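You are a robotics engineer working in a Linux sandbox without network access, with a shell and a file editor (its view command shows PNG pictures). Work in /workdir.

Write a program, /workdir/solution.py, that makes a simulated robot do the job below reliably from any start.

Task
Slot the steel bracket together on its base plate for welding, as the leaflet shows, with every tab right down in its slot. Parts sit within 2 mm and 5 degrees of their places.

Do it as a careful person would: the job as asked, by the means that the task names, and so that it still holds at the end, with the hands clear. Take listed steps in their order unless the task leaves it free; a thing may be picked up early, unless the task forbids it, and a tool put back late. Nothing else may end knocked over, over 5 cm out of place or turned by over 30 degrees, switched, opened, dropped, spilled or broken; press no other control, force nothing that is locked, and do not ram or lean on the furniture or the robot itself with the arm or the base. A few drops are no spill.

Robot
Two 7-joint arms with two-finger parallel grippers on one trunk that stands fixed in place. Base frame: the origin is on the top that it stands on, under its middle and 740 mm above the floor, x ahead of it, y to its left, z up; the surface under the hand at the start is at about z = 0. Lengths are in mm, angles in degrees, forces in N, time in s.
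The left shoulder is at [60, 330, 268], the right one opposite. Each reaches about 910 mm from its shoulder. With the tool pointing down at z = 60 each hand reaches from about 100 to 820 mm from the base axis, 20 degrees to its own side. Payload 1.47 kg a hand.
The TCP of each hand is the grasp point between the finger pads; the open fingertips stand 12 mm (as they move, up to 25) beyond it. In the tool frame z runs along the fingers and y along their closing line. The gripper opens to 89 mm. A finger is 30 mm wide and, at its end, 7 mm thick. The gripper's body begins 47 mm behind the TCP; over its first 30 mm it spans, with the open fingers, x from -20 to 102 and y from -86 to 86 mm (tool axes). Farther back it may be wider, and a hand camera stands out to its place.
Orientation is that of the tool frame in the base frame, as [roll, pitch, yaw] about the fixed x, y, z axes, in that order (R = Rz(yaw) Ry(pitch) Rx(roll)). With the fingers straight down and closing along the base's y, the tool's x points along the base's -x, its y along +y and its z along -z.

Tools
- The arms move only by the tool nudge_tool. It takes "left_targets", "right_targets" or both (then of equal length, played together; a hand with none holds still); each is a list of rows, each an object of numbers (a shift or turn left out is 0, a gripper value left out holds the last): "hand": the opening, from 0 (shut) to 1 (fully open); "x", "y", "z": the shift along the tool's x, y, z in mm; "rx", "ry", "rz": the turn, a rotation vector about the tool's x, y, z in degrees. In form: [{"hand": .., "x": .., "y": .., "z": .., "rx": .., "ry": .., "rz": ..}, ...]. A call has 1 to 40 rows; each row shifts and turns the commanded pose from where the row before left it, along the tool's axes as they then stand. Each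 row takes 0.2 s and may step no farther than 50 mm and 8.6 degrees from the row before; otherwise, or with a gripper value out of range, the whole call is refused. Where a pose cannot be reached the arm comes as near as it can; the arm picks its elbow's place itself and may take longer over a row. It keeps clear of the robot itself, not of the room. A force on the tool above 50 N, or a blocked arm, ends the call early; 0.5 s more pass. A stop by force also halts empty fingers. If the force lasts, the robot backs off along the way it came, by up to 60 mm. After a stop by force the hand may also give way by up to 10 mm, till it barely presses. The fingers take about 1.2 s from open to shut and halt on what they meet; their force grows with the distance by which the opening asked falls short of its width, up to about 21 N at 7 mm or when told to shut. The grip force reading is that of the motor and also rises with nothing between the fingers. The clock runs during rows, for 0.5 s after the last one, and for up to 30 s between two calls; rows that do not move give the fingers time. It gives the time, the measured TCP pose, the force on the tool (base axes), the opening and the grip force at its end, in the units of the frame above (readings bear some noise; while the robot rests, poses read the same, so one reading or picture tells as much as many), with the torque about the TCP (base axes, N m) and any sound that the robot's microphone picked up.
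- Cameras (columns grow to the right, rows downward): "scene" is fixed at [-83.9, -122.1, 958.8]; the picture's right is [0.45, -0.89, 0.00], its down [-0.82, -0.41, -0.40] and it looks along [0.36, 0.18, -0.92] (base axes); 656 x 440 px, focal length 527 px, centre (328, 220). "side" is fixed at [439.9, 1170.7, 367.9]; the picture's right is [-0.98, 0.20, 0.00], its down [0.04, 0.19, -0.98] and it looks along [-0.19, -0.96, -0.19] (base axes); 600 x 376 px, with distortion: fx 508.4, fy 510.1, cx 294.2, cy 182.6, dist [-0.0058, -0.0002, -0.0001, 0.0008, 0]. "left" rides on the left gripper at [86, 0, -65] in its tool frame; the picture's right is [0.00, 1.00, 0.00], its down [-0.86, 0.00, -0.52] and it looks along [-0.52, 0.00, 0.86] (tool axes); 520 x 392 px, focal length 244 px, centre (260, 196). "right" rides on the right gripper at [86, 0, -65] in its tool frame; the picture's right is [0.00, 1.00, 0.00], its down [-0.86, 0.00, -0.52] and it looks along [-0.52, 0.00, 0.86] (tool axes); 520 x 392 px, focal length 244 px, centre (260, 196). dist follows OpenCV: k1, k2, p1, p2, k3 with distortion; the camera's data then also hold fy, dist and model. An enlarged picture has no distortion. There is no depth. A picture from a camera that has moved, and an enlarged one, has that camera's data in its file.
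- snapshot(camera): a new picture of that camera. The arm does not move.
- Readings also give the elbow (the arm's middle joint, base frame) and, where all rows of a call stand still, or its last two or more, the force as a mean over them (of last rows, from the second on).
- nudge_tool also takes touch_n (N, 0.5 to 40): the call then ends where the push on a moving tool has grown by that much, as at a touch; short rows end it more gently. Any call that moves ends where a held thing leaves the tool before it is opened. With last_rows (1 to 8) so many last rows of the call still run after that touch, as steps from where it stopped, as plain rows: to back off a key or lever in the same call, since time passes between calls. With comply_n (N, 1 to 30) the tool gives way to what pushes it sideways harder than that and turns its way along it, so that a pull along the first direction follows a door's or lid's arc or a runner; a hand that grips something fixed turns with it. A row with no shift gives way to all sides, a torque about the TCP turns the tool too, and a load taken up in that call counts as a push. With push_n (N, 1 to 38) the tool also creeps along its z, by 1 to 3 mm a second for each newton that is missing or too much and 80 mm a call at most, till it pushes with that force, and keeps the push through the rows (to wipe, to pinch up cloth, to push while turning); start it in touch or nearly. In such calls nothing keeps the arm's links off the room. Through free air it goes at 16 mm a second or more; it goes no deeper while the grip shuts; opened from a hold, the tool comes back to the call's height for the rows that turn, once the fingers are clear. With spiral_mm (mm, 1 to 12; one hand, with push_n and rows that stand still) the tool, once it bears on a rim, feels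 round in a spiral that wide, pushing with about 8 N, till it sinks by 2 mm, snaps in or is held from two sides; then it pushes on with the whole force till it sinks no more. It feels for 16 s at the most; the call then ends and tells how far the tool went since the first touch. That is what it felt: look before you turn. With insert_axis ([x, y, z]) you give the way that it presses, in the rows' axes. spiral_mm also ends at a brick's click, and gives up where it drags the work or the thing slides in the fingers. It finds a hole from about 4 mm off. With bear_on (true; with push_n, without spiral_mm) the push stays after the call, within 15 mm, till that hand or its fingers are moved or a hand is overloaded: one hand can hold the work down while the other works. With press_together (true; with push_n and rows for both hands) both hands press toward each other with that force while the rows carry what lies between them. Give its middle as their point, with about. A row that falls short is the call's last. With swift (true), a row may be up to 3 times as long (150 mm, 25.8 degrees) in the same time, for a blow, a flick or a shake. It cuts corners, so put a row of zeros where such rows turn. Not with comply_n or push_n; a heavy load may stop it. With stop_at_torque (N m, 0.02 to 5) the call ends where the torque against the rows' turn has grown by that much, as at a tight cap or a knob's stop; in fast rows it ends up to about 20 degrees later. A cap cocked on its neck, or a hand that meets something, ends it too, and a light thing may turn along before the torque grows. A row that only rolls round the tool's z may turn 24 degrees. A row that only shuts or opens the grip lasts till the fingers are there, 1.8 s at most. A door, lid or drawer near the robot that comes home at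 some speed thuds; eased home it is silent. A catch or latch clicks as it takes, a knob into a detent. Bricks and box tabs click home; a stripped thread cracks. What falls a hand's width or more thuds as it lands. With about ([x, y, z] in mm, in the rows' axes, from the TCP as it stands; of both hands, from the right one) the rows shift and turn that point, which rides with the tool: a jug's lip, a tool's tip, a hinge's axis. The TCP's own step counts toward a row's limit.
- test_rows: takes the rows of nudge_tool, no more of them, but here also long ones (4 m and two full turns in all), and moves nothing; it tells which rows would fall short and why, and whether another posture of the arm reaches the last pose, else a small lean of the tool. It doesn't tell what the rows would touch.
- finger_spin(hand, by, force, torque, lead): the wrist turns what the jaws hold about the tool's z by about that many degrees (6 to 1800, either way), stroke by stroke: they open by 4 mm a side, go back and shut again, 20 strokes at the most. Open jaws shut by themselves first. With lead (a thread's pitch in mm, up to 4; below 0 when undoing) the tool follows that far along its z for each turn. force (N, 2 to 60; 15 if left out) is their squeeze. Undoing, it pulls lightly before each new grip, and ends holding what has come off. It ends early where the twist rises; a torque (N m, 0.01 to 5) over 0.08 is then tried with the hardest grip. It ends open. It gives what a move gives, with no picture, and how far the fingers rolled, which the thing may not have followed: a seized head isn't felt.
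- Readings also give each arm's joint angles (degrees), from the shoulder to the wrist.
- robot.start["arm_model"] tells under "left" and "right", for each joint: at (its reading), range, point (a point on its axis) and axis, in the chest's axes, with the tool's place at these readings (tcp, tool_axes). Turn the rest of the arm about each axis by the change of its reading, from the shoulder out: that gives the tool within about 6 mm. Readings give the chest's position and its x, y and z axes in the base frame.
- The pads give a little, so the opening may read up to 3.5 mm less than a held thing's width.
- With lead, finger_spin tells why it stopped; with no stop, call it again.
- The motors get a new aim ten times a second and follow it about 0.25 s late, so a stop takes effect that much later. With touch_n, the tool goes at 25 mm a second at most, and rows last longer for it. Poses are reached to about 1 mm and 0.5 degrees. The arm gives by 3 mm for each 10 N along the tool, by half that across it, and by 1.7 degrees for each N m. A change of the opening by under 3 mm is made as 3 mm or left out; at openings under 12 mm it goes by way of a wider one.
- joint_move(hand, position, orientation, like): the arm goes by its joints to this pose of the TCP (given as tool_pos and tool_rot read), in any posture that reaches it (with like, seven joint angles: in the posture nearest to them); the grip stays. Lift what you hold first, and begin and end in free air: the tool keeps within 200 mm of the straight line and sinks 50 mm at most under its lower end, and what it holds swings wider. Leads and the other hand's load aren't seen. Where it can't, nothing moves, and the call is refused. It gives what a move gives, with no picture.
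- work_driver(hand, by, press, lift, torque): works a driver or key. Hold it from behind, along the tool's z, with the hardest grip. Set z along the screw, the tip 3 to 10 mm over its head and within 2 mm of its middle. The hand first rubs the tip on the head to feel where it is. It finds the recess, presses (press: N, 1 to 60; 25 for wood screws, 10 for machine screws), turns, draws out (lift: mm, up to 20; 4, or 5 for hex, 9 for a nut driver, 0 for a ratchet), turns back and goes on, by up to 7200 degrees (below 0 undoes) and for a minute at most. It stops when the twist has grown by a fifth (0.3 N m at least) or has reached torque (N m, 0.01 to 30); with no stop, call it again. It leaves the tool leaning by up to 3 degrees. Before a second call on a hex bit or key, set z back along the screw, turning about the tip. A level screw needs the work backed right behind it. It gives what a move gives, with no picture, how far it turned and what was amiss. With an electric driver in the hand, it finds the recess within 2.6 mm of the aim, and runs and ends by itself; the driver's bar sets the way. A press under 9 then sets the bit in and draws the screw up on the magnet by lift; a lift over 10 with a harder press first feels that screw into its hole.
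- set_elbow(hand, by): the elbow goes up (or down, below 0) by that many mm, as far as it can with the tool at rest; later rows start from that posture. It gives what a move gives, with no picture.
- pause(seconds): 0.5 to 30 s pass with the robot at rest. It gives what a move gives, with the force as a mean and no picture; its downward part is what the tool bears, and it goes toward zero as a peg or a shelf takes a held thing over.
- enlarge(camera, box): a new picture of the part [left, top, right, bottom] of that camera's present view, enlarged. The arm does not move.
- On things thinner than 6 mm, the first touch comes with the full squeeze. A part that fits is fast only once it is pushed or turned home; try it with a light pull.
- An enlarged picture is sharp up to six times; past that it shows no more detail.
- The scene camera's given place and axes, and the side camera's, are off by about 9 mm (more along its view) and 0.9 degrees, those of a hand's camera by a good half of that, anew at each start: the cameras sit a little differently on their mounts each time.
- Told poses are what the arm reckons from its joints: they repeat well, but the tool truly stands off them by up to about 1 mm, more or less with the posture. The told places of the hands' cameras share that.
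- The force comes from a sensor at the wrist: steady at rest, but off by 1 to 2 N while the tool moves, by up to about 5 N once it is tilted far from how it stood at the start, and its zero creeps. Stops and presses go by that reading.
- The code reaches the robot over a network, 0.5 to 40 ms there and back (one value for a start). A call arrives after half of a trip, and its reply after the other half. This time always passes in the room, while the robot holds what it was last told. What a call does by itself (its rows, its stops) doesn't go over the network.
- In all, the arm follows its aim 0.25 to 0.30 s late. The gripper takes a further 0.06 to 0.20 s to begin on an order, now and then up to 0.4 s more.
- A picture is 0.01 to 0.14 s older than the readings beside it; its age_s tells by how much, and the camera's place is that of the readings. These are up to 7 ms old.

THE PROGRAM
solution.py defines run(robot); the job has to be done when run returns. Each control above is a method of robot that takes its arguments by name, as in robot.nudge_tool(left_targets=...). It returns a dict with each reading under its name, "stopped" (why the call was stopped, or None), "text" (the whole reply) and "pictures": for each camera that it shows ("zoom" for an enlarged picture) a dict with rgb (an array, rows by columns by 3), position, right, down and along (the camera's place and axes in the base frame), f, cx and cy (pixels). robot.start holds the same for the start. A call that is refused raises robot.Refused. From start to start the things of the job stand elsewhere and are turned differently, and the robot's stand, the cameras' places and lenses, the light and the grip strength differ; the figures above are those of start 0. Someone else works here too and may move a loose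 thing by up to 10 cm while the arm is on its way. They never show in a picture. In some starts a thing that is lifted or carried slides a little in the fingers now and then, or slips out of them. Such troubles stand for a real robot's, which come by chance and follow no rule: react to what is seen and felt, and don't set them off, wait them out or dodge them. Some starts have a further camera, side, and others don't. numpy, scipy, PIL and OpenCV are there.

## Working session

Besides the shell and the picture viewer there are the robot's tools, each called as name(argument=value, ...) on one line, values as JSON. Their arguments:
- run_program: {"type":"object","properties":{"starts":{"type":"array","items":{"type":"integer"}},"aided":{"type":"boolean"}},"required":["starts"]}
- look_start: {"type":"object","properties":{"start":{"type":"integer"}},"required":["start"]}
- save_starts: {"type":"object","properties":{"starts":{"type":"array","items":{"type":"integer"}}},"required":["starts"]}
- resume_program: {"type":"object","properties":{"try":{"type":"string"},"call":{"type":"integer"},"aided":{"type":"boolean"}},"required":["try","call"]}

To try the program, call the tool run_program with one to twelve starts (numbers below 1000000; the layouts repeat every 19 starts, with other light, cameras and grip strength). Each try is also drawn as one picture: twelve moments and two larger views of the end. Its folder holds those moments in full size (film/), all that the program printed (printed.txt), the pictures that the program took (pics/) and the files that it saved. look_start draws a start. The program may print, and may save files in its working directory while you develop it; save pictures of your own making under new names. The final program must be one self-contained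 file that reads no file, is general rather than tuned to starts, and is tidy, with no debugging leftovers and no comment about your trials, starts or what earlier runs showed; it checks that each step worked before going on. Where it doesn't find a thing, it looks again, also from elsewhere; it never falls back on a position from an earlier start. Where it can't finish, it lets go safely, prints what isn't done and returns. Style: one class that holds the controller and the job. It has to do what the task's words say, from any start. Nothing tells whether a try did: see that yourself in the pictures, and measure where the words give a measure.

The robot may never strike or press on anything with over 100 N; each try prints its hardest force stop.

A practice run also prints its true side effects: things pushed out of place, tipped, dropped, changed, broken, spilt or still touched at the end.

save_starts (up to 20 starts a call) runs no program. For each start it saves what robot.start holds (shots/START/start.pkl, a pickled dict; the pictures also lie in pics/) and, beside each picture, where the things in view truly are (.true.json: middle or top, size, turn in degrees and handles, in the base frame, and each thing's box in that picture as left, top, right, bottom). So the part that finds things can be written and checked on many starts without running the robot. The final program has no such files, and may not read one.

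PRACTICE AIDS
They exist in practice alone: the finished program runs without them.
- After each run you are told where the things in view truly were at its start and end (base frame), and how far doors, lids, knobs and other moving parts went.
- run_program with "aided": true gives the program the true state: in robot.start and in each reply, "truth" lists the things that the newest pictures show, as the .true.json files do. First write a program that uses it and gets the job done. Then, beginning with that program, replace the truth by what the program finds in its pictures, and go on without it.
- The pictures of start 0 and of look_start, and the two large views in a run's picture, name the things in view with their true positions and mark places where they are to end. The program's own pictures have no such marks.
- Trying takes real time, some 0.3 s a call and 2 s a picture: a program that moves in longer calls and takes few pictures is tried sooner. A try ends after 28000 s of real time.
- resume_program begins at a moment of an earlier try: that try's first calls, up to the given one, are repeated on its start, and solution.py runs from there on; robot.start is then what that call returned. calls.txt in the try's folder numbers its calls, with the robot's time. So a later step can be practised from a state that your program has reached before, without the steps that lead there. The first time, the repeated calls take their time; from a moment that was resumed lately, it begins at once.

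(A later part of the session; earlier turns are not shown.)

```bash
cd /workdir && sed -n 1,360p src/d_controller.py
```

```text
# ---------------------------------------------------------------- the robot

BENCH = (30, 520, -440, 460)
MAPPED, MAP_CELL = (-40, 680, -560, 560), 4
BETWEEN_FINGERS = [70, 24, 450, 310]
TRAVEL = 105
STILL = {"x": 0}


def looking_at(point, distance, yaw=180.0, lean=6.0):
    """A tool pose, short of the bench's far side, whose camera is aimed at the point; lean is from straight above."""
    turn = posed(roll=180, yaw=yaw) @ posed(pitch=31 - lean)
    tool = pose(np.array(point) - apply(turn @ MOUNT, (0, 0, distance))) @ turn
    x, _, z = apply(tool, [(0, 0, 15), (100, 0, -65)]).T
    return pose((min(np.min(375 + z / 3 - x), 0), 0, 0)) @ tool


def backed(tool, by):
    return tool @ pose((0, 0, -by))


def as_row(step):
    return dict(zip(("x", "y", "z", "rx", "ry", "rz"), untwist(step).tolist()))


class BracketFitter:
    """Drives both arms and fits the bracket up.

    A part that leaves a hand raises InterruptedError with the place where that happened; RuntimeError ends the job.
    """

    def __init__(self, robot):
        self.robot = robot
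        self.hands = [SimpleNamespace(name=name, side=side, mount=MOUNT, parked=False, load=None)
                      for name, side in (("left", 1), ("right", -1))]
        self.base = None
        self.fitted = []
        self.fixtures = []
        self.loose = []
        self.homes = {}
        self.balked = []
        self.survey_views = []
        self.heights = None
        self.rounds = count()
        self.read(robot.start)

    # ------------------------------------------------------------ moving

    def read(self, reply):
        self.note_truth(reply)  #DBG
        for hand in self.hands:
            hand.tool = posed(reply[hand.name + "_tool_pos"], *reply[hand.name + "_tool_rot"])
            hand.opening = reply[hand.name + "_grip_width"]
            hand.force = np.array(reply.get(hand.name + "_mean force", reply[hand.name + "_contact_force"]))  #DBG
        return reply["stopped"]

    def heading(self, hand, T):
        """The tool's yaw, counted on without a break over the range of this hand's wrist."""
        middle = 180 + hand.side * 125
        return middle + wrap(yaw_of(T) - middle)

    def steps_along(self, hand, path, step):
        """Short steps that lead from where the tool is through the poses of the path."""
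        steps, here = [], hand.tool
        for goal in path:
            start, turn = here, self.heading(hand, goal) - self.heading(hand, here)
            if abs(wrap(turn)) < 15 and apart(start, goal) < 50:
                turn = wrap(turn)
            lean = untwist(inv(posed(yaw=turn) @ start) @ goal)[3:]
            shift = goal[:3, 3] - start[:3, 3]
            pieces = int(max(np.linalg.norm(shift) / step, (abs(turn) + np.linalg.norm(lean)) / 8)) + 1
            for share in np.arange(1, pieces + 1) / pieces:
                turned = posed(yaw=share * turn) @ start @ twist([0, 0, 0, *(share * lean)])
                there = pose(start[:3, 3] + share * shift, turned[:3, :3])
                steps.append(inv(here) @ there)
                here = there
        return steps

    def play(self, hand, rows, **options):
        """Runs the rows and tells why they were stopped, if they were."""
        stopped = None
        rows = self.sabotage(hand, rows, options)  #DBG
        for first in range(0, len(rows), 40):
            stopped = self.read(self.robot.nudge_tool(**{hand.name + "_targets": rows[first:first + 40]}, **options))
            self.log("   play", hand.name, len(rows), options, hand.tool, hand.force, hand.opening, stopped)  #DBG
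            if stopped:
                break
        if stopped and "left the tool" in stopped:
            self.read(self.robot.pause(seconds=1.0))
        self.sabotaged(hand)  #DBG
        for holder in self.hands:
            if holder.load and holder.opening < holder.load.width - 3.7:
                site, holder.load = apply(holder.tool @ holder.load.hold, holder.load.part.middle), None
                self.event(holder)  #DBG
                raise InterruptedError(site)
        return stopped

    def move(self, hand, *path, step=35, spread=False, **options):
        """Leads the tool along the path; with spread, empty fingers open on the way."""
        rows = [as_row(s) for s in self.steps_along(hand, path, step)] + [STILL] * 2
        if spread and not hand.load and hand.opening < 80:
            rows[0]["hand"] = 1.0
            rows += [STILL] * (9 - len(rows))
        hand.parked = False
        return self.play(hand, rows, **options)

    def can_reach(self, hand, path):
        steps = self.steps_along(hand, path, 100)
        while len(steps) > 40:
            steps = [a @ b for a, b in zip(steps[::2], steps[1::2] + [pose()])]
        text = self.robot.test_rows(**{hand.name + "_targets": [as_row(s) for s in steps]})["text"]
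        if "fall short" in text: self.log("      short", hand.name, path[-1], text[:150])  #DBG
        return "fall short" not in text

    def routes(self, hand, goal, height):
        """Ways to the goal at the height of travel: straight across, or turning over the middle of the bench."""
        up, over = (raised(T, max(height - T[2, 3], 0)) for T in (hand.tool, goal))
        middle = (280, hand.side * 100, 220)
        return [up, over, goal], [up, pose(middle, up[:3, :3]), pose(middle, goal[:3, :3]), goal]

    def plan(self, hand, goal, onward=(), height=TRAVEL + 40):
        """A way to the goal that is in reach along with the poses that follow it, or None."""
        return next((way for way in self.routes(hand, goal, height) if self.can_reach(hand, [*way, *onward])), None)

    def go(self, hand, goal):
        """Takes an empty hand to where it is to look from."""
        self.park(self.other(hand))
        way = self.plan(hand, goal)
        if way is None: self.log("   no way", hand.name, goal)  #DBG
        self.move(hand, *(way or self.routes(hand, goal, TRAVEL + 40)[0]), spread=True)

    def other(self, hand):
        return self.hands[hand is self.hands[0]]

    def nearer(self, place):
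        return self.hands[int(place[1] < 0)]

    def park(self, hand):
        if not hand.parked:
            aside = posed((300, hand.side * 450, 300), roll=180, yaw=180)
            self.move(hand, *self.routes(hand, aside, 230)[0], spread=True)
            hand.parked = True

    def set_opening(self, hand, opening):
        self.play(hand, [{"hand": min(opening / 88.0, 1.0)}] + [STILL] * 3)

    def press(self, hand, force, **options):
        """Bears straight down with this force."""
        return self.play(hand, [STILL] * 5, push_n=force, insert_axis=(-hand.tool[2, :3]).tolist(), **options)

    # ------------------------------------------------------------ looking

    def look(self, hand, window=None):
        """A view of the hand's camera, enlarged to the window if there is one."""
        if window is None:
            reply = self.robot.snapshot(camera=hand.name)
            picture = reply["pictures"][hand.name]
        else:
            reply = self.robot.enlarge(camera=hand.name, box=window)
            picture = reply["pictures"]["zoom"]
        self.note_truth(reply)  #DBG
        other = self.other(hand)
        blind = [apply(hand.tool, hull) for hull in finger_hulls(hand.opening, 2)]
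        blind += [apply(other.tool, hull) for hull in finger_hulls(other.opening, 2) + BODY_HULLS]
        view = make_view(picture, hand.tool @ hand.mount, blind)
        self.keep(view, picture, hand)  #DBG
        return view

    def look_closely(self, hand, place, radius):
        """An enlarged view of what lies within the radius of a place."""
        picture = self.robot.start["pictures"][hand.name]
        size = np.array(picture["rgb"].shape[1::-1])
        seen = apply(inv(hand.tool @ hand.mount), place)
        seen[2] = max(seen[2], 20)
        half = size * min(picture["f"] * radius / seen[2] / size[1], 0.5)
        middle = np.clip(size / 2 + picture["f"] * seen[:2] / seen[2], half, size - half)
        return self.look(hand, np.r_[middle - half, middle + half].round().astype(int).tolist())

    def work(self):
        """The base plate and what is fitted on it, each with its pose."""
        return [(BASE, self.base)] + [(part, self.base @ T) for part, T in self.fitted]

    def things(self):
        """All that is known to be on the bench, each with its pose."""
        return self.work() + self.fixtures + [(item.part, item.T) for item in self.loose if item.score > 0.5]

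    def fit_base(self, view, guess, slack, reach, others=()):
        """How well the picture bears out the base plate near the guess, and its pose there."""
        def around(T):
            return [*others, *((part, T @ seat) for part, seat in self.fitted)]

        if self.base is not None and abs(wrap(yaw_of(guess) - yaw_of(self.base))) > 90:
            guess = guess @ posed(yaw=180)
        T = fit([view], BASE, guess, slack, reach, around(guess), BASE.cover)
        return support([view], BASE, T, around(T), BASE.cover), T

    def search_base(self, view):
        found = [self.fit_base(view, T, (4, 4, 4, 1, 1, 2), 4)
                 for T in candidates([view], BASE, BASE.rest, BENCH, 3, cell=1.5)]
        score, T = max(found, key=first_of, default=(0, None))
        self.log("search_base", view.n, score, T)  #DBG
        return T if score > 0.45 else None

    def find_base(self, hand):
        """Looks over the bench till the base plate shows."""
        last = [] if self.base is None else [self.base[:2, 3]]
        for x, y in (*last, (280, 40), (280, 140), (280, -100), (200, 40), (350, 40), (280, 240), (280, -220)):
            self.go(hand, looking_at((x, y, 10), 330))
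            T = self.search_base(self.look(hand))
            if T is not None:
                self.base = levelled(T, BASE.rest)
                return
        raise RuntimeError("the base plate is not to be seen")

    def calibrate(self, hand):
        """Finds how the camera sits on the hand from several views of the base plate."""
        def unpack(v):
            return MOUNT @ twist(v[:6]), posed((*v[6:8], BASE.rest), yaw=v[8])

        def misses(v):
            mount, base = unpack(v)
            errors = [untwist(inv(base) @ tool @ mount @ seen) / np.repeat([0.5, 0.15], 3) for tool, seen in sights]
            return np.concatenate([*errors, v[:6] / np.repeat([6, 0.7], 3)])

        for _ in range(4):
            sights = []
            for turn, lean in ((0, 6), (55, 28), (110, 6)):
                self.go(hand, looking_at(self.base[:3, 3], 235, 180 + hand.side * turn, lean))
                view = self.look_closely(hand, self.base[:3, 3], 120)
                T = self.search_base(view)
                if T is not None:
                    T = self.fit_base(view, T, (5, 5, 5, 2, 2, 2), 1.5)[1]
                    sights.append((hand.tool, inv(view.camera) @ T))
            if len(sights) == 3:
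                result = least_squares(misses, [0] * 6 + [*self.base[:2, 3], yaw_of(self.base)])
                self.log("calibrate", hand.name, result.x, "res", np.abs(result.fun).max())  #DBG
                if np.abs(result.fun).max() < 4:
                    hand.mount, self.base = unpack(result.x)
                    return
            self.find_base(hand)
        raise RuntimeError(f"the {hand.name} camera could not be calibrated")

    def spot(self, thing, tries):
        """Where the survey seems to show such things at rest, each with its score, the likeliest first."""
        views, known, found = self.survey_views, self.things(), []
        for T in candidates(views, thing, thing.rest, BENCH, tries):
            T = levelled(fit(views, thing, T, (3, 3, 0.7, 0.5, 0.3, 3), 2.5, known, thing.cover), thing.rest)
            if not overlaps(thing, T, known):
                found.append((support(views, thing, T, known, thing.cover, least=0.3), T))
        self.log("spot", thing.name, *[f"{s:.2f}({self.true(thing, T)[0]})" for s, T in found])  #DBG
        return sorted(found, key=first_of, reverse=True)

    def survey(self):
        """Takes fresh pictures of the bench, each time from other places, and notes what stands on it."""
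        x, y = ((270, 0), (200, -40), (330, 40))[next(self.rounds) % 3]
        self.survey_views, self.loose = [], []
        for hand in sorted(self.hands, key=lambda hand: hand.parked):
            for out in (120, 280):
                self.go(hand, looking_at((x, hand.side * (out + y), 0), 330))
                self.survey_views.append(self.look(hand))
        score, T = max((self.fit_base(view, self.base, (3, 3, 1, 0.2, 0.2, 1.5), 3.5) for view in self.survey_views),
                       key=first_of)
        if score < 0.45 or apart(T, self.base) > 3:
            self.find_base(hand)
        for fixture in FIXTURES:
            if all(fixture is not known for known, _ in self.fixtures):
                self.fixtures += [(fixture, T) for score, T in self.spot(fixture, 3)[:1] if score > 0.45]
        for part in PARTS:
            wanted = len(self.free_seats(part))
            for score, T in self.spot(part, 6)[:wanted + 1] if wanted else ():
                if score > 0.3 and not overlaps(part, T, self.things()):
                    self.loose.append(SimpleNamespace(part=part, T=T, score=score, views=[]))
        self.heights = strange_heights(self.survey_views, self.things(), MAPPED, MAP_CELL)

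    def confirm(self, hand, item):
        """Corrects the pose of a loose part by a close look from where the hand is; tells whether it is there."""
        part = item.part
        view = self.look_closely(hand, apply(item.T, part.middle), part.radius + 6)
        if item.views:
            T = fit([*item.views, view], part, item.T, (3, 3, 3, 3, 3, 3), 2.5, self.things())
            T = fit([view], part, T, (1, 1, 1, 0.3, 0.3, 0.3), 2, self.things())
            score = support([view], part, T, self.things())
        else:
            T = fit([view], part, item.T, (3, 3, 0.3, 0.4, 0.2, 2), 3, above=part.cover)
            score, T = support([view], part, T, above=part.cover), levelled(T, part.rest)
        self.log("confirm", view.n, part.name, score, T, self.true(part, T))  #DBG
        self.show(view, [(part, T, self.things())])  #DBG
        if score > (0.4 if item.views else 0.55):
            item.T = T
            return True
        return False

    def find(self, part):
        """A part of this kind that is where such parts are kept, or None."""
        for item in [item for item in self.loose if item.part is part]:
            self.loose = [other for other in self.loose if other is not item]
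            hand, (x, y) = self.nearer(item.T[:2, 3]), item.T[:2, 3]
            self.go(hand, looking_at((np.clip(x, 210, 350), np.clip(y, -280, 280) * 0.85, 0), 300))
            if self.confirm(hand, item):
                self.homes[part.name] = item.T
                return item
        return None

    def search(self, part, site):
        """A part of this kind that has fallen round the site, however it lies or leans, or None."""
        site = np.array([*site[:2], 15])
        hand, views, shift = self.nearer(site), [], 20 * (next(self.rounds) % 3)
        for turn, lean in ((-40, 28), (110, 28), (35, 10), (200, 25), (290, 28)):
            self.go(hand, looking_at(site, 280, 180 + hand.side * (turn + shift * (turn < 200)), lean))
            views.append(self.look_closely(hand, site, 135))
            if len(views) in (3, 5):
                known = self.things()
                poses = [fit(views, part, T, (4, 4, 4, 6, 6, 6), 3, known) for T in strewn(views, part, known, site)]
                score, T = max(((support(views, part, T, known, least=0.5), T) for T in poses
                                if not overlaps(part, T, known)), key=first_of, default=(0, None))
                self.log("search", views[0].n, len(views), part.name, score, T, site, T is not None and self.true(part, T))  #DBG
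                for view in views if T is not None else (): self.show(view, [(part, T, known)])  #DBG
                if score > 0.5:
                    if part is TOP and T[2, 2] < 0:
                        T = T @ posed(2 * part.middle, roll=180)
                    return SimpleNamespace(part=part, T=T, score=score, views=views)
        return None

    def locate(self, part, site):
        """The next part of this kind: the one last seen at the site if there is one, or else one from its rack."""
        item = self.find(part) if site is None else self.search(part, site)
        for _ in range(2):
            if item is None:
                self.survey()
                item = self.find(part)
        if item is None:
            blobs = cv2.connectedComponentsWithStats(np.uint8(self.heights > 0))
            sites = [MAPPED[::2] + centre * MAP_CELL for stats, centre in zip(*blobs[2:]) if stats[4] * MAP_CELL ** 2 < 9000]
            sites = [site for site in sites if BENCH[0] < site[0] < BENCH[1] and BENCH[2] < site[1] < BENCH[3]]
            sites += [T[:2, 3] for _, T in [self.work()[0], *self.fixtures]]
            item = next(filter(None, (self.search(part, site) for site in sites)), None)
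        if item is None:
            raise RuntimeError(f"no {part.name} is to be seen")
        return item

    # ------------------------------------------------------------ picking up

    def awkwardness(self, hand, tool):
        """How badly a tool pose suits the arm and the room round the work."""
        camera_x = apply(tool, (100, 0, 0))[0]
        return (abs(self.heading(hand, tool) - 180 - hand.side * 30) / 90
                + max(130 - camera_x, camera_x - 420, 0) / 30)

    def risk(self, tool, width, opening, things):
        """How near a hand that comes in this wide open and shuts on that width gets to anything else."""
        points = np.r_[swept(tool, opening, WAY_IN), swept(tool, width, (2,))]
        gap = min(points[:, 2].min(), gap_to_things(things, points[points[:, 2] < 110]))
        cells = np.clip((points[:, 1::-1] - MAPPED[2::-2]) // MAP_CELL, 0, np.array(self.heights.shape) - 1)
        into = np.max(self.heights[tuple(cells.astype(int).T)] - points[:, 2])
        return np.inf if gap < 1.3 else max(4 - gap, 0) / 2 + np.clip(into / 10, 0, 4)

    def ways_to_take(self, item):
        """The best ways to take hold of a loose part, each with its hand, grip, opening and the part's turn."""
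        part, things, options, ways = item.part, self.things(), [], []
        for grip, turn in product(grips_of(part.name), turns_of(part)):
```

```bash
cd /workdir && sed -n 361,700p src/d_controller.py; cat dev/debug.py
```

```text
            tool = item.T @ turn @ grip.tool
            if lean_of(tool) < 62 and apply(tool, (0, 0, tip_length(grip.width)))[2] > -0.7:
                balked = sum(np.abs(untwist(inv(tried) @ tool)).max() < 12 for tried in self.balked)
                cost = grip.cost + (lean_of(tool) / 25) ** 2 + 3 * (not grip.fits) + 3 * balked
                options += [(cost + self.awkwardness(hand, tool) + max(-hand.side * tool[1, 3], 0) / 40, hand, grip, turn)
                            for hand in self.hands if hand.side * tool[1, 3] > -150]
        for cost, hand, grip, turn in sorted(options, key=first_of)[:3000]:
            if len(ways) >= 8 and cost > ways[7][0]:
                break
            extra, opening = min((self.risk(item.T @ turn @ grip.tool, grip.width, grip.width + room, things) + dear,
                                  grip.width + room) for room, dear in ((12 + 6 * (grip.width < 10), 0), (7, 1)))
            if extra < np.inf and (grip.fits or any(takeovers(part, grip.tool, grip.width))):
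                ways = sorted([*ways, (cost + extra, hand, grip, opening, turn)], key=first_of)
        self.log("   ways", len(options), [(round(w[0], 1), w[1].name[0], w[2].width, w[3]) for w in ways[:8]])  #DBG
        return [way[1:] for way in ways]

    def approach(self, tool):
        """The poses that lead along the fingers from the height of travel down to a grip."""
        near = backed(tool, 30)
        hover = backed(near, np.clip((TRAVEL + 20 - near[2, 3]) / -tool[2, 2], 15, 80))
        return hover, near, tool

    def grasp(self, hand, part, T, grip):
        """Shuts the fingers on the part at T; tells whether they hold it."""
        self.set_opening(hand, 0)
        if abs(hand.opening - grip.width + 0.5) > 3:
            return False
        x, _, z, _, pitch, _ = untwist(inv(hand.tool) @ T @ grip.tool)
        hold = twist([x, 0, z, 0, pitch, 0]) @ inv(grip.tool)
        hand.load = SimpleNamespace(part=part, hold=hold, width=grip.width, fits=grip.fits, source=T, clearness=None)
        hand.load.grasp = hold  #DBG
        return True

    def pick(self, item):
        """Lifts a loose part; gives the hand that holds it, or None."""
        for hand, grip, opening, turn in self.ways_to_take(item):
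            self.park(self.other(hand))
            hover, *onward = self.approach(item.T @ turn @ grip.tool)
            way = self.plan(hand, hover, onward)
            if way is not None:
                break
        else:
            return None
        self.log("grip", hand.name, item.T @ turn @ grip.tool, "tips", apply(turn @ grip.tool, (0, 0, tip_length(grip.width))), grip.width, opening, grip.fits)  #DBG
        self.move(hand, *way)
        self.set_opening(hand, opening)
        if not self.confirm(hand, item):
            return None
        hover, near, at = self.approach(item.T @ turn @ grip.tool)
        self.balked.append(at)
        self.move(hand, hover)
        if not self.move(hand, near, at, step=5, touch_n=6):
            self.confirm(hand, item)
            if self.grasp(hand, item.part, item.T @ turn, grip):
                self.balked = []
                lowest = apply(item.T, item.part.points)[:, 2].min()
                self.move(hand, raised(hand.tool, max(TRAVEL - 8 - lowest, 25)), step=8)
                return hand
            self.set_opening(hand, opening)
        self.move(hand, backed(hand.tool, 15), hover, step=8)
        return None

    def let_go(self, hand):
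        width, hand.load = hand.load.width, None
        self.set_opening(hand, width + 10)
        clear = backed(hand.tool, 35)
        self.move(hand, clear, raised(clear, max(TRAVEL + 45 - clear[2, 3], 0)), step=10, touch_n=6)

    def put_back(self, hand):
        """Sets the held part down where it came from."""
        self.park(self.other(hand))
        source = hand.load.source
        there = source @ inv(hand.load.hold)
        lifted = raised(hand.tool, max(TRAVEL - (hand.tool @ hand.load.hold)[2, 3], 0))
        self.move(hand, lifted, step=5, touch_n=15)
        self.move(hand, *self.routes(hand, raised(there, 80), lifted[2, 3])[0])
        self.move(hand, raised(there, 20), step=5, touch_n=5)
        self.ease_down(hand, source, 0, 3)
        self.let_go(hand)

    # ------------------------------------------------------------ passing a part from hand to hand

    def meetings(self, giver, taking):
        """Poses of the held part at which the other hand can come to it with this tool pose, the easiest first."""
        part, giving = giver.load.part, inv(giver.load.hold)
        across = giving[:3, 2] - taking[:3, 2]
        down = giving[:3, 2] + taking[:3, 2] - 0.05 * giving[:3, 0]
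        turn = Rotation.align_vectors([(0, -giver.side, 0), (0, 0, -1)], [across, down], [100, 1])[0].as_matrix()
        options = []
        for x, y, roll, pitch, yaw in product((240, 300), (0,), (0, -15, 15), (0, -25, 25), (0, -25, 25)):
            held = posed((x, y, 180), roll, pitch, yaw) @ pose(turn=turn) @ pose(-part.middle)
            tools = (giver, held @ giving), (self.other(giver), held @ taking)
            cost = sum(self.awkwardness(hand, tool) / 3 + (lean_of(tool) / 45) ** 2 for hand, tool in tools)
            options.append((cost + abs(yaw) / 100, held))
        return [held for _, held in sorted(options, key=first_of)]

    def hand_over(self, giver):
        """Passes the held part to the other hand, in a grip that it can be fitted with; tells whether that worked."""
        load, taker = giver.load, self.other(giver)
        part = load.part
        self.park(taker)
        for turn, grip in islice(takeovers(part, inv(load.hold), load.width), 2):
            for held in self.meetings(giver, turn @ grip.tool)[:12]:
                at = held @ turn @ grip.tool
                way = self.plan(giver, held @ inv(load.hold), height=190)
                if way is None or self.plan(taker, backed(at, 130), [backed(at, 60)], 0) is None:
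                    continue
                self.move(giver, *way)
                way = self.plan(taker, backed(at, 130), [at], 0)
                if way is not None:
                    self.log("meet", held, "giver", giver.tool, "taker", at, "tips", apply(turn @ grip.tool, (0, 0, tip_length(grip.width))))  #DBG
                    self.move(taker, *way, backed(at, 60))
                    return self.take_over(taker, turn, grip)
        return False

    def take_over(self, taker, turn, grip):
        giver = self.other(taker)
        part, opening = giver.load.part, grip.width + 12
        self.set_opening(taker, opening)
        T = giver.tool @ giver.load.hold
        views = [self.look_closely(hand, apply(T, part.middle), part.radius + 12) for hand in (taker, giver)]
        score, T = self.fit_held(giver, views, ())
        T = fit(views[:1], part, T, (1, 1, 1, 0.3, 0.3, 0.3), 2)
        self.log("take_over", views[0].n, part.name, score, untwist(inv(giver.load.grasp) @ giver.load.hold), self.true(part, T))  #DBG
        for view in views: self.show(view, [(part, T)])  #DBG
        at = T @ turn @ grip.tool
        if score > 0.3:
            self.move(taker, backed(at, 45))
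            if not self.move(taker, at, step=4, touch_n=4) and self.grasp(taker, part, T @ turn, grip):
                taker.load.source = self.homes.get(part.name, giver.load.source)
                width, giver.load = giver.load.width, None
                self.set_opening(giver, width + 10)
                self.move(giver, backed(giver.tool, 70), step=8)
                self.park(giver)
                return True
            self.set_opening(taker, opening)
        self.move(taker, backed(taker.tool, 70), step=8)
        return False

    # ------------------------------------------------------------ fitting

    def watch(self, hand, place, best):
        """Sets the hand aside where its camera sees the place, if it can along the best direction."""
        def cost(tool):
            return (3 * (1 - abs(tool[:3, 0] @ best)) + max(apply(tool, (86, 0, -65))[0] - 400, 0) / 20
                    + max(230 - tool[0, 3], 0) / 60)

        tools = [looking_at((*place[:2], 105), 350, hand.side * bearing, 59) for bearing in range(30, 130, 15)]
        for tool in sorted(tools, key=cost):
            way = self.plan(hand, tool, height=200)
            if way is not None:
                self.move(hand, *way, spread=True)
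                return
        self.log("   no way to watch")  #DBG

    def both_views(self, hand, part, T):
        """Views of a part at T from both hands, placed by the base plate; none if that is not where it was."""
        views = []
        for seer in (hand, self.other(hand)):
            if seer is hand:
                view = self.look(hand, BETWEEN_FINGERS)
            elif not seer.parked:
                view = self.look_closely(seer, (T[:3, 3] + self.base[:3, 3]) / 2 + (0, 0, 15), 95)
            else:
                break
            score, base = self.fit_base(view, self.base, (3, 3, 2, 0.2, 0.2, 1.5), 3.5, [(part, T)])
            self.log("   base", view.n, score, base, self.true(BASE, base))  #DBG
            if score < 0.35:
                break
            if seer is hand:
                self.base = base
            view.camera = self.base @ inv(base) @ view.camera
            views.append(view)
        return views

    def fit_held(self, hand, views, others):
        """Finds how the part sits in the fingers, where it may have slid; gives its score and pose."""
        def tried(guess):
            T = fit(views, load.part, guess, slack, 3, others)
            return support(views, load.part, T, others), T

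        load = hand.load
        slack = (3, 1.5, 3, 0.2, 2, 0.2) if load.fits else (3, 3, 3, 2, 2, 2)
        score, held = tried(hand.tool @ load.hold)
        if load.clearness is None or score < 0.85 * load.clearness:
            pads = hand.tool @ pose((0, 0, 12))
            down = pads[:3, :3] @ (pads[2, :3] * (-1, 0, -1))
            slid = [tried(pose(drop * down) @ pads @ posed(pitch=pitch) @ inv(pads) @ hand.tool @ load.hold)
                    for drop in range(0, 21, 4) for pitch in (0, -5, 5, -11, 11)]
            score, held = max([(score * 1.03, held), *slid], key=first_of)
        load.hold, load.clearness = inv(hand.tool) @ held, score
        return score, held

    def sight(self, hand):
        """Measures the base plate and the held part together; tells whether both showed."""
        part = hand.load.part
        views = self.both_views(hand, part, hand.tool @ hand.load.hold)
        if not views:
            return False
        score, held = self.fit_held(hand, views, self.work())
        self.log("sight", views[0].n, part.name, "held", score, untwist(inv(hand.load.grasp) @ hand.load.hold), self.true(part, held), len(views), [round(support([v], part, held, self.work()), 2) for v in views])  #DBG
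        for view in views: self.show(view, [(part, held, self.work()), (BASE, self.base, [(part, held)] + self.work()[1:], BASE.cover)])  #DBG
        return score > 0.3

    def over(self, hand, seat, height):
        """The tool pose that puts the held part this high over its seat."""
        return self.base @ raised(seat, height) @ inv(hand.load.hold)

    def height_over(self, hand, goal):
        return (hand.tool @ hand.load.hold)[2, 3] - goal[2, 3]

    def line_up(self, hand, seat, height):
        for _ in range(4):
            miss = untwist(inv(self.base @ raised(seat, height)) @ hand.tool @ hand.load.hold)
            if np.linalg.norm(miss[:2]) < 0.35 and abs(miss[2]) < 1.2 and np.abs(miss[3:]).max() < 0.3:
                return
            if self.move(hand, self.over(hand, seat, height), step=4, touch_n=5):
                return

    def ease_down(self, hand, goal, height, spiral):
        """Lowers the held part to this height over a pose, feeling for the slots; tells whether it got there."""
        def there():
            self.log("   ease", self.height_over(hand, goal))  #DBG
            return self.height_over(hand, goal) < height + 2

        self.move(hand, raised(hand.tool, height - self.height_over(hand, goal)), step=1.5, touch_n=5)
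        if there():
            return True
        self.press(hand, 7)
        if there():
            return True
        self.press(hand, 10, spiral_mm=spiral)
        return there()

    def carry(self, hand, seat):
        """Brings the held part over a seat; gives the seat as the part is turned for it, or None."""
        height = TRAVEL + inv(hand.load.hold)[2, 3]
        for turned in sorted((seat @ turn for turn in turns_of(hand.load.part)),
                             key=lambda turned: self.awkwardness(hand, self.over(hand, turned, 0))):
            above = self.over(hand, turned, TRAVEL - BASE.rest - seat[2, 3])
            way = self.plan(hand, above, [self.over(hand, turned, 0)], height)
            if way is not None:
                return None if self.move(hand, *way) else turned
        return None

    def place(self, hand, seat):
        """Carries the held part to its seat and sets it in; tells whether it went down."""
        part = hand.load.part
        seat = self.carry(hand, seat)
        if seat is None:
            return False
        self.watch(self.other(hand), hand.tool[:3, 3], hand.tool[:3, 0 if part is BOSS else 1])
        if not self.sight(hand):
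            return False
        for stage, below in zip(part.stages, [*(s + 4 for s in part.stages[1:]), 0]):
            if self.height_over(hand, self.base @ seat) < below + 2:
                continue
            for turn, spiral in ((0, 2), (0.6, 2), (-0.6, 3), (0, 4)):
                self.move(hand, self.over(hand, seat, stage + 4), step=4, touch_n=5)
                if not self.sight(hand):
                    return False
                self.line_up(hand, seat @ posed(yaw=turn), stage + 2.5)
                if self.ease_down(hand, self.base @ seat, below, spiral):
                    break
            else:
                return False
        self.press(hand, 10)
        return True

    def is_seated(self, part, seat, T):
        return bool(np.all(np.less(off_seat(part, self.base @ seat, T), (2, 1.5, 3))))

    def check(self, hand, part, seat):
        """Tells whether both hands' cameras show the part right down in its seat."""
        views = self.both_views(hand, part, self.base @ seat)
        T = fit(views, part, self.base @ seat, (2, 2, 3, 1, 2, 1), 3, self.work(), 1)
        score = support(views, part, T, self.work(), 1)
        self.log("measure", [v.n for v in views], part.name, score, untwist(inv(self.base @ seat) @ T), self.true(part, T))  #DBG
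        for view in views: self.show(view, [(part, T, self.work(), 1), (BASE, self.base, [(part, T)] + self.work()[1:], BASE.cover)])  #DBG
        return score > 0.45 and self.is_seated(part, seat, T)

    def free_seats(self, part):
        return [seat for seat in part.seats if all(seat is not taken for _, taken in self.fitted)]

    def try_fitting(self, item):
        """One go at fitting a loose part; gives the seat that it ended in, or None, and where it is now."""
        part, site = item.part, item.T[:3, 3]
        for seat in self.free_seats(part):
            if self.is_seated(part, seat, item.T):
                return seat, site
        hand = self.pick(item)
        if hand is None:
            return None, site
        if not hand.load.fits and self.hand_over(hand):
            hand = self.other(hand)
        seat = max(self.free_seats(part), key=lambda seat: hand.side * (self.base @ seat)[1, 3])
        if hand.load.fits and self.place(hand, seat):
            self.let_go(hand)
            return seat if self.check(hand, part, seat) else None, (self.base @ seat)[:3, 3]
        site = hand.load.source[:3, 3]
        self.put_back(hand)
        self.find_base(hand)
        return None, site

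    def fit_up(self, part, site=None):
        """Fits one part of this kind, starting afresh from wherever it is after each mishap."""
        for _ in range(8):
            try:
                seat, site = self.try_fitting(self.locate(part, site))
            except InterruptedError as loss:
                seat, site = None, loss.args[0]
            if seat is not None:
                self.fitted.append((part, seat))
                return
        raise RuntimeError(f"the {part.name} could not be fitted")

    def run(self):
        try:
            self.find_base(self.hands[0])
            for hand in self.hands:
                self.calibrate(hand)
            self.survey()
            for part in PARTS:
                for _ in part.seats:
                    self.fit_up(part)
        except RuntimeError as trouble:
            print("Not finished:", trouble)
        for hand in self.hands:
            self.park(hand)


def run(robot):
    BracketFitter(robot).run()


import pickle, os  #DBG
np.set_printoptions(precision=2, suppress=True, linewidth=250)
_NAMES = {'slotted base plate': BASE, 'long web': WEB, 'cross rib': RIB, 'end plate': END, 'top plate': TOP, 'round boss': BOSS}
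_MID = {'base plate': -5, 'long web': 25.75, 'cross rib': 29.5, 'end plate': 13.75, 'top plate': 4, 'round boss': 7.5}
_S = SimpleNamespace(n=0, truth=[], time=0)
def _fmt(x):
    if isinstance(x, np.ndarray) and x.shape == (4, 4):
        return str(np.r_[x[:3, 3], Rotation.from_matrix(x[:3, :3]).as_euler('xyz', degrees=True)])
    if isinstance(x, float): return f'{x:.2f}'
    return str(x)
def _log(self, *a):
    with open('log.txt', 'a') as f: f.write(f'{_S.time:.0f} ' + ' '.join(_fmt(x) for x in a).replace('\n', ' ') + '\n')
def _note(self, reply):
    _S.time = reply.get('time', _S.time)
    if reply.get('truth'): _S.truth = reply['truth']
    for k in reply:
        if 'sound' in k or 'hear' in k: _log(self, 'SOUND', k, reply[k])
def _true(self, part, T):
    c = apply(T, part.middle)
    ts = [t for t in _S.truth if _NAMES.get(t['name']) is part]
    if not ts: return ('-',)
    t = min(ts, key=lambda t: np.linalg.norm(c - t['centre']))
    return int(np.linalg.norm(c - t['centre'])), c - t['centre'], round(wrap(2 * (yaw_of(T) - t['yaw'])) / 2, 1), t['tilt']
def _keep(self, view, picture, hand):
    _S.n += 1; view.n = _S.n
    os.makedirs('v', exist_ok=True)
    pickle.dump(dict(picture=picture, clear=view.clear, tool=hand.tool, mount=hand.mount, opening=hand.opening, hand=hand.name, base=self.base, truth=_S.truth,
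                     hold=hand.load.hold if hand.load else None, fixtures=[([f is g for g in FIXTURES].index(True), T) for f, T in self.fixtures], loose=[(i.part.name, i.T, i.score) for i in self.loose], fitted=[(p.name, T) for p, T in self.fitted]), open(f'v/{_S.n:03d}.pkl', 'wb'))
def _show(self, view, items, s=2):
    im = cv2.resize(np.clip(view.rgb * (0.7 + 0.3 * view.clear[..., None]) + np.array([40, 0, 0]) * (1 - view.clear[..., None]), 0, 255).astype(np.uint8), None, fx=s, fy=s, interpolation=cv2.INTER_CUBIC)
    cols = [(255, 0, 0), (0, 255, 0), (255, 255, 0), (255, 0, 255), (0, 255, 255), (255, 128, 0)]
    for k, it in enumerate(items):
        for u, v in outline(view, *it)[1]:
            cv2.circle(im, (int(((u + .5) * s - .5) * 16), int(((v + .5) * s - .5) * 16)), 14, cols[k % 6], -1, cv2.LINE_AA, 4)
    cv2.imwrite(f'v/{view.n:03d}.jpg', im[:, :, ::-1])
BracketFitter.log, BracketFitter.note_truth, BracketFitter.true, BracketFitter.keep, BracketFitter.show = _log, _note, _true, _keep, _show

def _event(self, hand):
    r = self.robot.snapshot(camera='scene'); a = r.get('truth', [])
    r = self.robot.snapshot(camera=hand.name); a = a + [t for t in r.get('truth', []) if t not in a]
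    _log(self, 'EVENT', *[(t['name'], t['centre'], t['yaw'], t['tilt']) for t in a if t['name'] in _NAMES and np.linalg.norm(np.array(t['centre'][:2]) - hand.tool[:2, 3]) < 130 and t['name'] != 'slotted base plate'])
BracketFitter.event = _event

_DROP = SimpleNamespace(names=DROPS, done=set(), pending=False, rng=None)
def _sabotage(self, hand, rows, options):
    """Practice only: opens the fingers part way along a lift or carry, to get a fallen part to practise on."""
    D = _DROP
    if D.rng is None: D.rng = np.random.default_rng(int(self.robot.start['pictures']['scene']['rgb'].sum()) + SEED)
    if not hand.load or options or len(rows) < 5 or 'hand' in rows[0]: return rows
    key = len(self.fitted)
    if key not in D.names or key in D.done: return rows
    lift = hand.tool[2, 3] < 100
    if lift and D.rng.random() < 0.65: return rows
    D.done.add(key); D.pending = True
    n = int(D.rng.uniform(0.35 if lift else 0.1, 1) * (len(rows) - 2))
    return rows[:n] + [dict(r, hand=min((hand.load.width + 25) / 88, 1)) for r in rows[n:n + 3]] + [STILL] * 4
def _sabotaged(self, hand):
    if _DROP.pending:
        _DROP.pending = False
        _log(self, 'FORCED', hand.load.part.name, hand.tool)
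        self.robot.nudge_tool(**{hand.name + '_targets': [{'hand': 0}]})
        hand.opening = 0
BracketFitter.sabotage, BracketFitter.sabotaged = _sabotage, _sabotaged
```

```bash
cd /workdir && cat dev/s2.py dev/off.py dev/story.py dev/summ.py dev/ed.py; ls runs dev
```

```text
exec(open('/workdir/dev/off.py').read())
from multiprocessing import Pool
NM={'long web':WEB,'cross rib':RIB,'end plate':END,'top plate':TOP,'round boss':BOSS}
def cases(pattern):
    out=[]
    for d in sorted(glob.glob('/workdir/runs/'+pattern)):
        seen=set()
        for l in open(d+'/log.txt'):
            m=re.search(r' search (\d+) (\d) (\w+ \w+) .*?\[([^]]*)\] (\(|False)',l)
            if m and m.group(2)=='3':
                site=np.array([float(v) for v in re.findall(r'\[([^]]*)\] (?:\(|False)',l)[0].split()])
                out.append((d,int(m.group(1)),m.group(3),site))
    return out
def truth_of(S,part,site):
    ts=[t for s in S for t in s.truth if NM.get(t['name']) is part]
    return min(ts,key=lambda t:np.linalg.norm(np.array(t['centre'][:2])-site[:2])) if ts else None
def one(c,verbose=False):
    d,n,name,site=c; part=NM[name]
    S=[load(d,n+k) for k in range(3)]; views=[s.view for s in S]; known=S[0].things
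    t0=time.time(); H=strewn(views,part,known,site); t1=time.time()
    ts=[t for s in S for t in s.truth if NM.get(t['name']) is part]
    rows=[]
    for T0 in H:
        T=fit(views,part,T0,(4,4,4,6,6,6),3,known)
        err=min([np.linalg.norm(apply(T,part.middle)-t['centre']) for t in ts],default=-1)
        rows.append((support(views,part,T,known,least=.5),overlaps(part,T,known),err,T,T0))
    if verbose:
        for s,o,e,T,T0 in rows: print(f'{s:.2f}',o,f'{e:.1f}',apply(T,part.middle),T[2,:3],apply(T0,part.middle),T0[2,:3])
    ok=[r for r in rows if not r[1]]
    b=max(ok,key=first_of) if ok else None
    wrong=max([r[0] for r in ok if r[2]>3],default=0)
    return f"{d.split('/')[-1]} {n} {name} best {b[0] if b else 0:.2f} err {b[2] if b else -1:.1f} up{b[3][2,:3] if b else ''} hits {sum(r[2]<2 for r in ok)}/{sum(r[2]<2 for r in rows)} wrong {wrong:.2f} t {t1-t0:.0f}"
if __name__=='__main__':
    C=cases(sys.argv[1])
    if len(sys.argv)>2:
        for c in C:
            if str(c[1]) in sys.argv[2:]: print(one(c,True))
    else:
        cv2.setNumThreads(1)
        with Pool(4) as p:
            for r in p.map(one,C): print(r)
import sys,pickle,time,glob,re
for f in ('src/a_geometry.py','src/b_parts.py','src/b2_hand.py','src/c_vision.py','src/d_controller.py','dev/draw.py'): exec(open('/workdir/'+f).read())
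np.set_printoptions(precision=1,suppress=True,linewidth=170)
BY={p.name:p for p in (BASE,)+PARTS}
def load(d,n):
    s=SimpleNamespace(**pickle.load(open(f'{d}/v/{int(n):03d}.pkl','rb')))
    s.view=make_view(s.picture,s.tool@s.mount,[apply(s.tool,h) for h in finger_hulls(s.opening,2)]); s.view.clear=s.clear
    if s.base is not None: s.work=[(BASE,s.base)]+[(BY[p],s.base@T) for p,T in s.fitted]
    if hasattr(s,'fixtures') and s.base is not None: s.things=s.work+[(FIXTURES[k],T) for k,T in s.fixtures]+[(BY[p],T) for p,T,sc in s.loose if sc>0.5]
    return s
def logged(pattern,word):
    for d in sorted(glob.glob('/workdir/runs/'+pattern)):
        for l in open(d+'/log.txt'):
            m=re.search(word+r' (\d+) (\w+ \w+)',l)
            if m: yield d,int(m.group(1)),BY[m.group(2)],l
import sys,re,glob
keys=('FORCED','EVENT','search ','grip ','take_over','meet','measure','ways','no way','left the tool','SOUND')
w=int(sys.argv[2]) if len(sys.argv)>2 else 170
for d in sorted(glob.glob(f'/workdir/runs/{sys.argv[1]}*'),key=lambda d:int(d.split('start')[-1])):
    print('==',d.split('/')[-1])
    for l in open(d+'/log.txt'):
        if any(k in l for k in keys+tuple(sys.argv[3:])):
            l=re.sub(r'-?\d+\.\d*',lambda m:(f'{float(m.group()):.0f}' if abs(float(m.group()))>=10 else f'{float(m.group()):.1f}' if abs(float(m.group()))>=1 else m.group()[:5]),l.strip())
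            l=re.sub(r'\s+',' ',l).replace('array','').replace('np.float64','').replace("'","")
            print(l[:w])
import sys,re,glob
for d in sorted(sum((glob.glob(f'/workdir/runs/{a}*') for a in sys.argv[1:]),[]),key=lambda d:(d.split('_')[0],int(d.split('start')[-1]))):
    try: L=open(d+'/log.txt').read().splitlines()
    except OSError: print(d,'no log'); continue
    conf=[float(re.search(r' (-?\d\.\d\d) \[',l).group(1)) for l in L if ' confirm ' in l]
    sb=[float(l.split()[3]) for l in L if '    base ' in l]
    sh=[float(re.search(r'held (-?\d\.\d\d)',l).group(1)) for l in L if ' sight ' in l]
    stops=[l for l in L if ' play ' in l and not l.endswith('None')]
    odd=[l for l in stops if 'as much as was asked' not in l and 'it sank' not in l]
    print(d.split('/')[-1],'confirm',sorted(conf)[:3],'base',sorted(sb)[:2],'held',sorted(sh)[:3],'touches',len(stops)-len(odd),'spirals',sum('spiral_mm' in l for l in L),'noway',sum('no way' in l for l in L),'cal',[l.split()[-1] for l in L if ' calibrate ' in l])
    for l in odd+[l for l in L if 'SOUND' in l or 'EVENT' in l]: print('     ',re.sub(r"\{.*\}","",l)[:230])
    sl={}
    for l in L:
        m=re.search(r'sight (\d+) (\w+ \w+) held (\S+) \[([^]]*)\] \((\d+)',l)
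        if m:
            sh=[float(x) for x in m.group(4).split()]
            if max(map(abs,sh))>2 or int(m.group(5))>2:
                key=(m.group(2),round(sh[2]/2),round(sh[4]/2),int(m.group(5))>2)
                if key not in sl: sl[key]=1; print('      slide',l.split()[0],m.group(1),m.group(2),m.group(3),sh[0],sh[2],sh[4],'err',m.group(5))
class Ed:
    def __init__(s,path='/workdir/src/d_controller.py'): s.p=path; s.d=open(path).read()
    def rep(s,old,new):
        assert s.d.count(old)==1,(s.d.count(old),old)
        s.d=s.d.replace(old,new)
    def between(s,a,b,new):
        i=s.d.index(a); j=s.d.index(b,i) if b else len(s.d); s.d=s.d[:i]+new+s.d[j:]
    def save(s): open(s.p,'w').write(s.d)
dev:
base.py
debug.py
draw.py
e1.py
e2.py
e3.py
e4.py
e5.py
e6.py
ed.py
g1.py
mont.py
off.py
r1.py
r2.py
r3.py
rect.py
s1.py
s2.py
slides.py
solution_v1.py
story.py
summ.py
t1.py
t2.py
t3.py
t4.py
t5.py
t6.py
t7.py
t8.py
vis.py

runs:
002_start0
003_start0
004_start0
005_start0
006_start0
007_start0
007_start1
007_start11
007_start12
007_start13
007_start14
007_start15
007_start18
007_start3
007_start4
007_start6
007_start7
008_start0
009_start0
010_start0
011_start0
011_start1
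011_start2
011_start3
012_start10
012_start11
012_start4
012_start5
012_start6
012_start7
012_start8
012_start9
013_start6
014_start12
014_start13
014_start14
014_start15
014_start16
014_start17
014_start18
014_start19
014_start20
014_start21
014_start22
014_start23
015_start0
```

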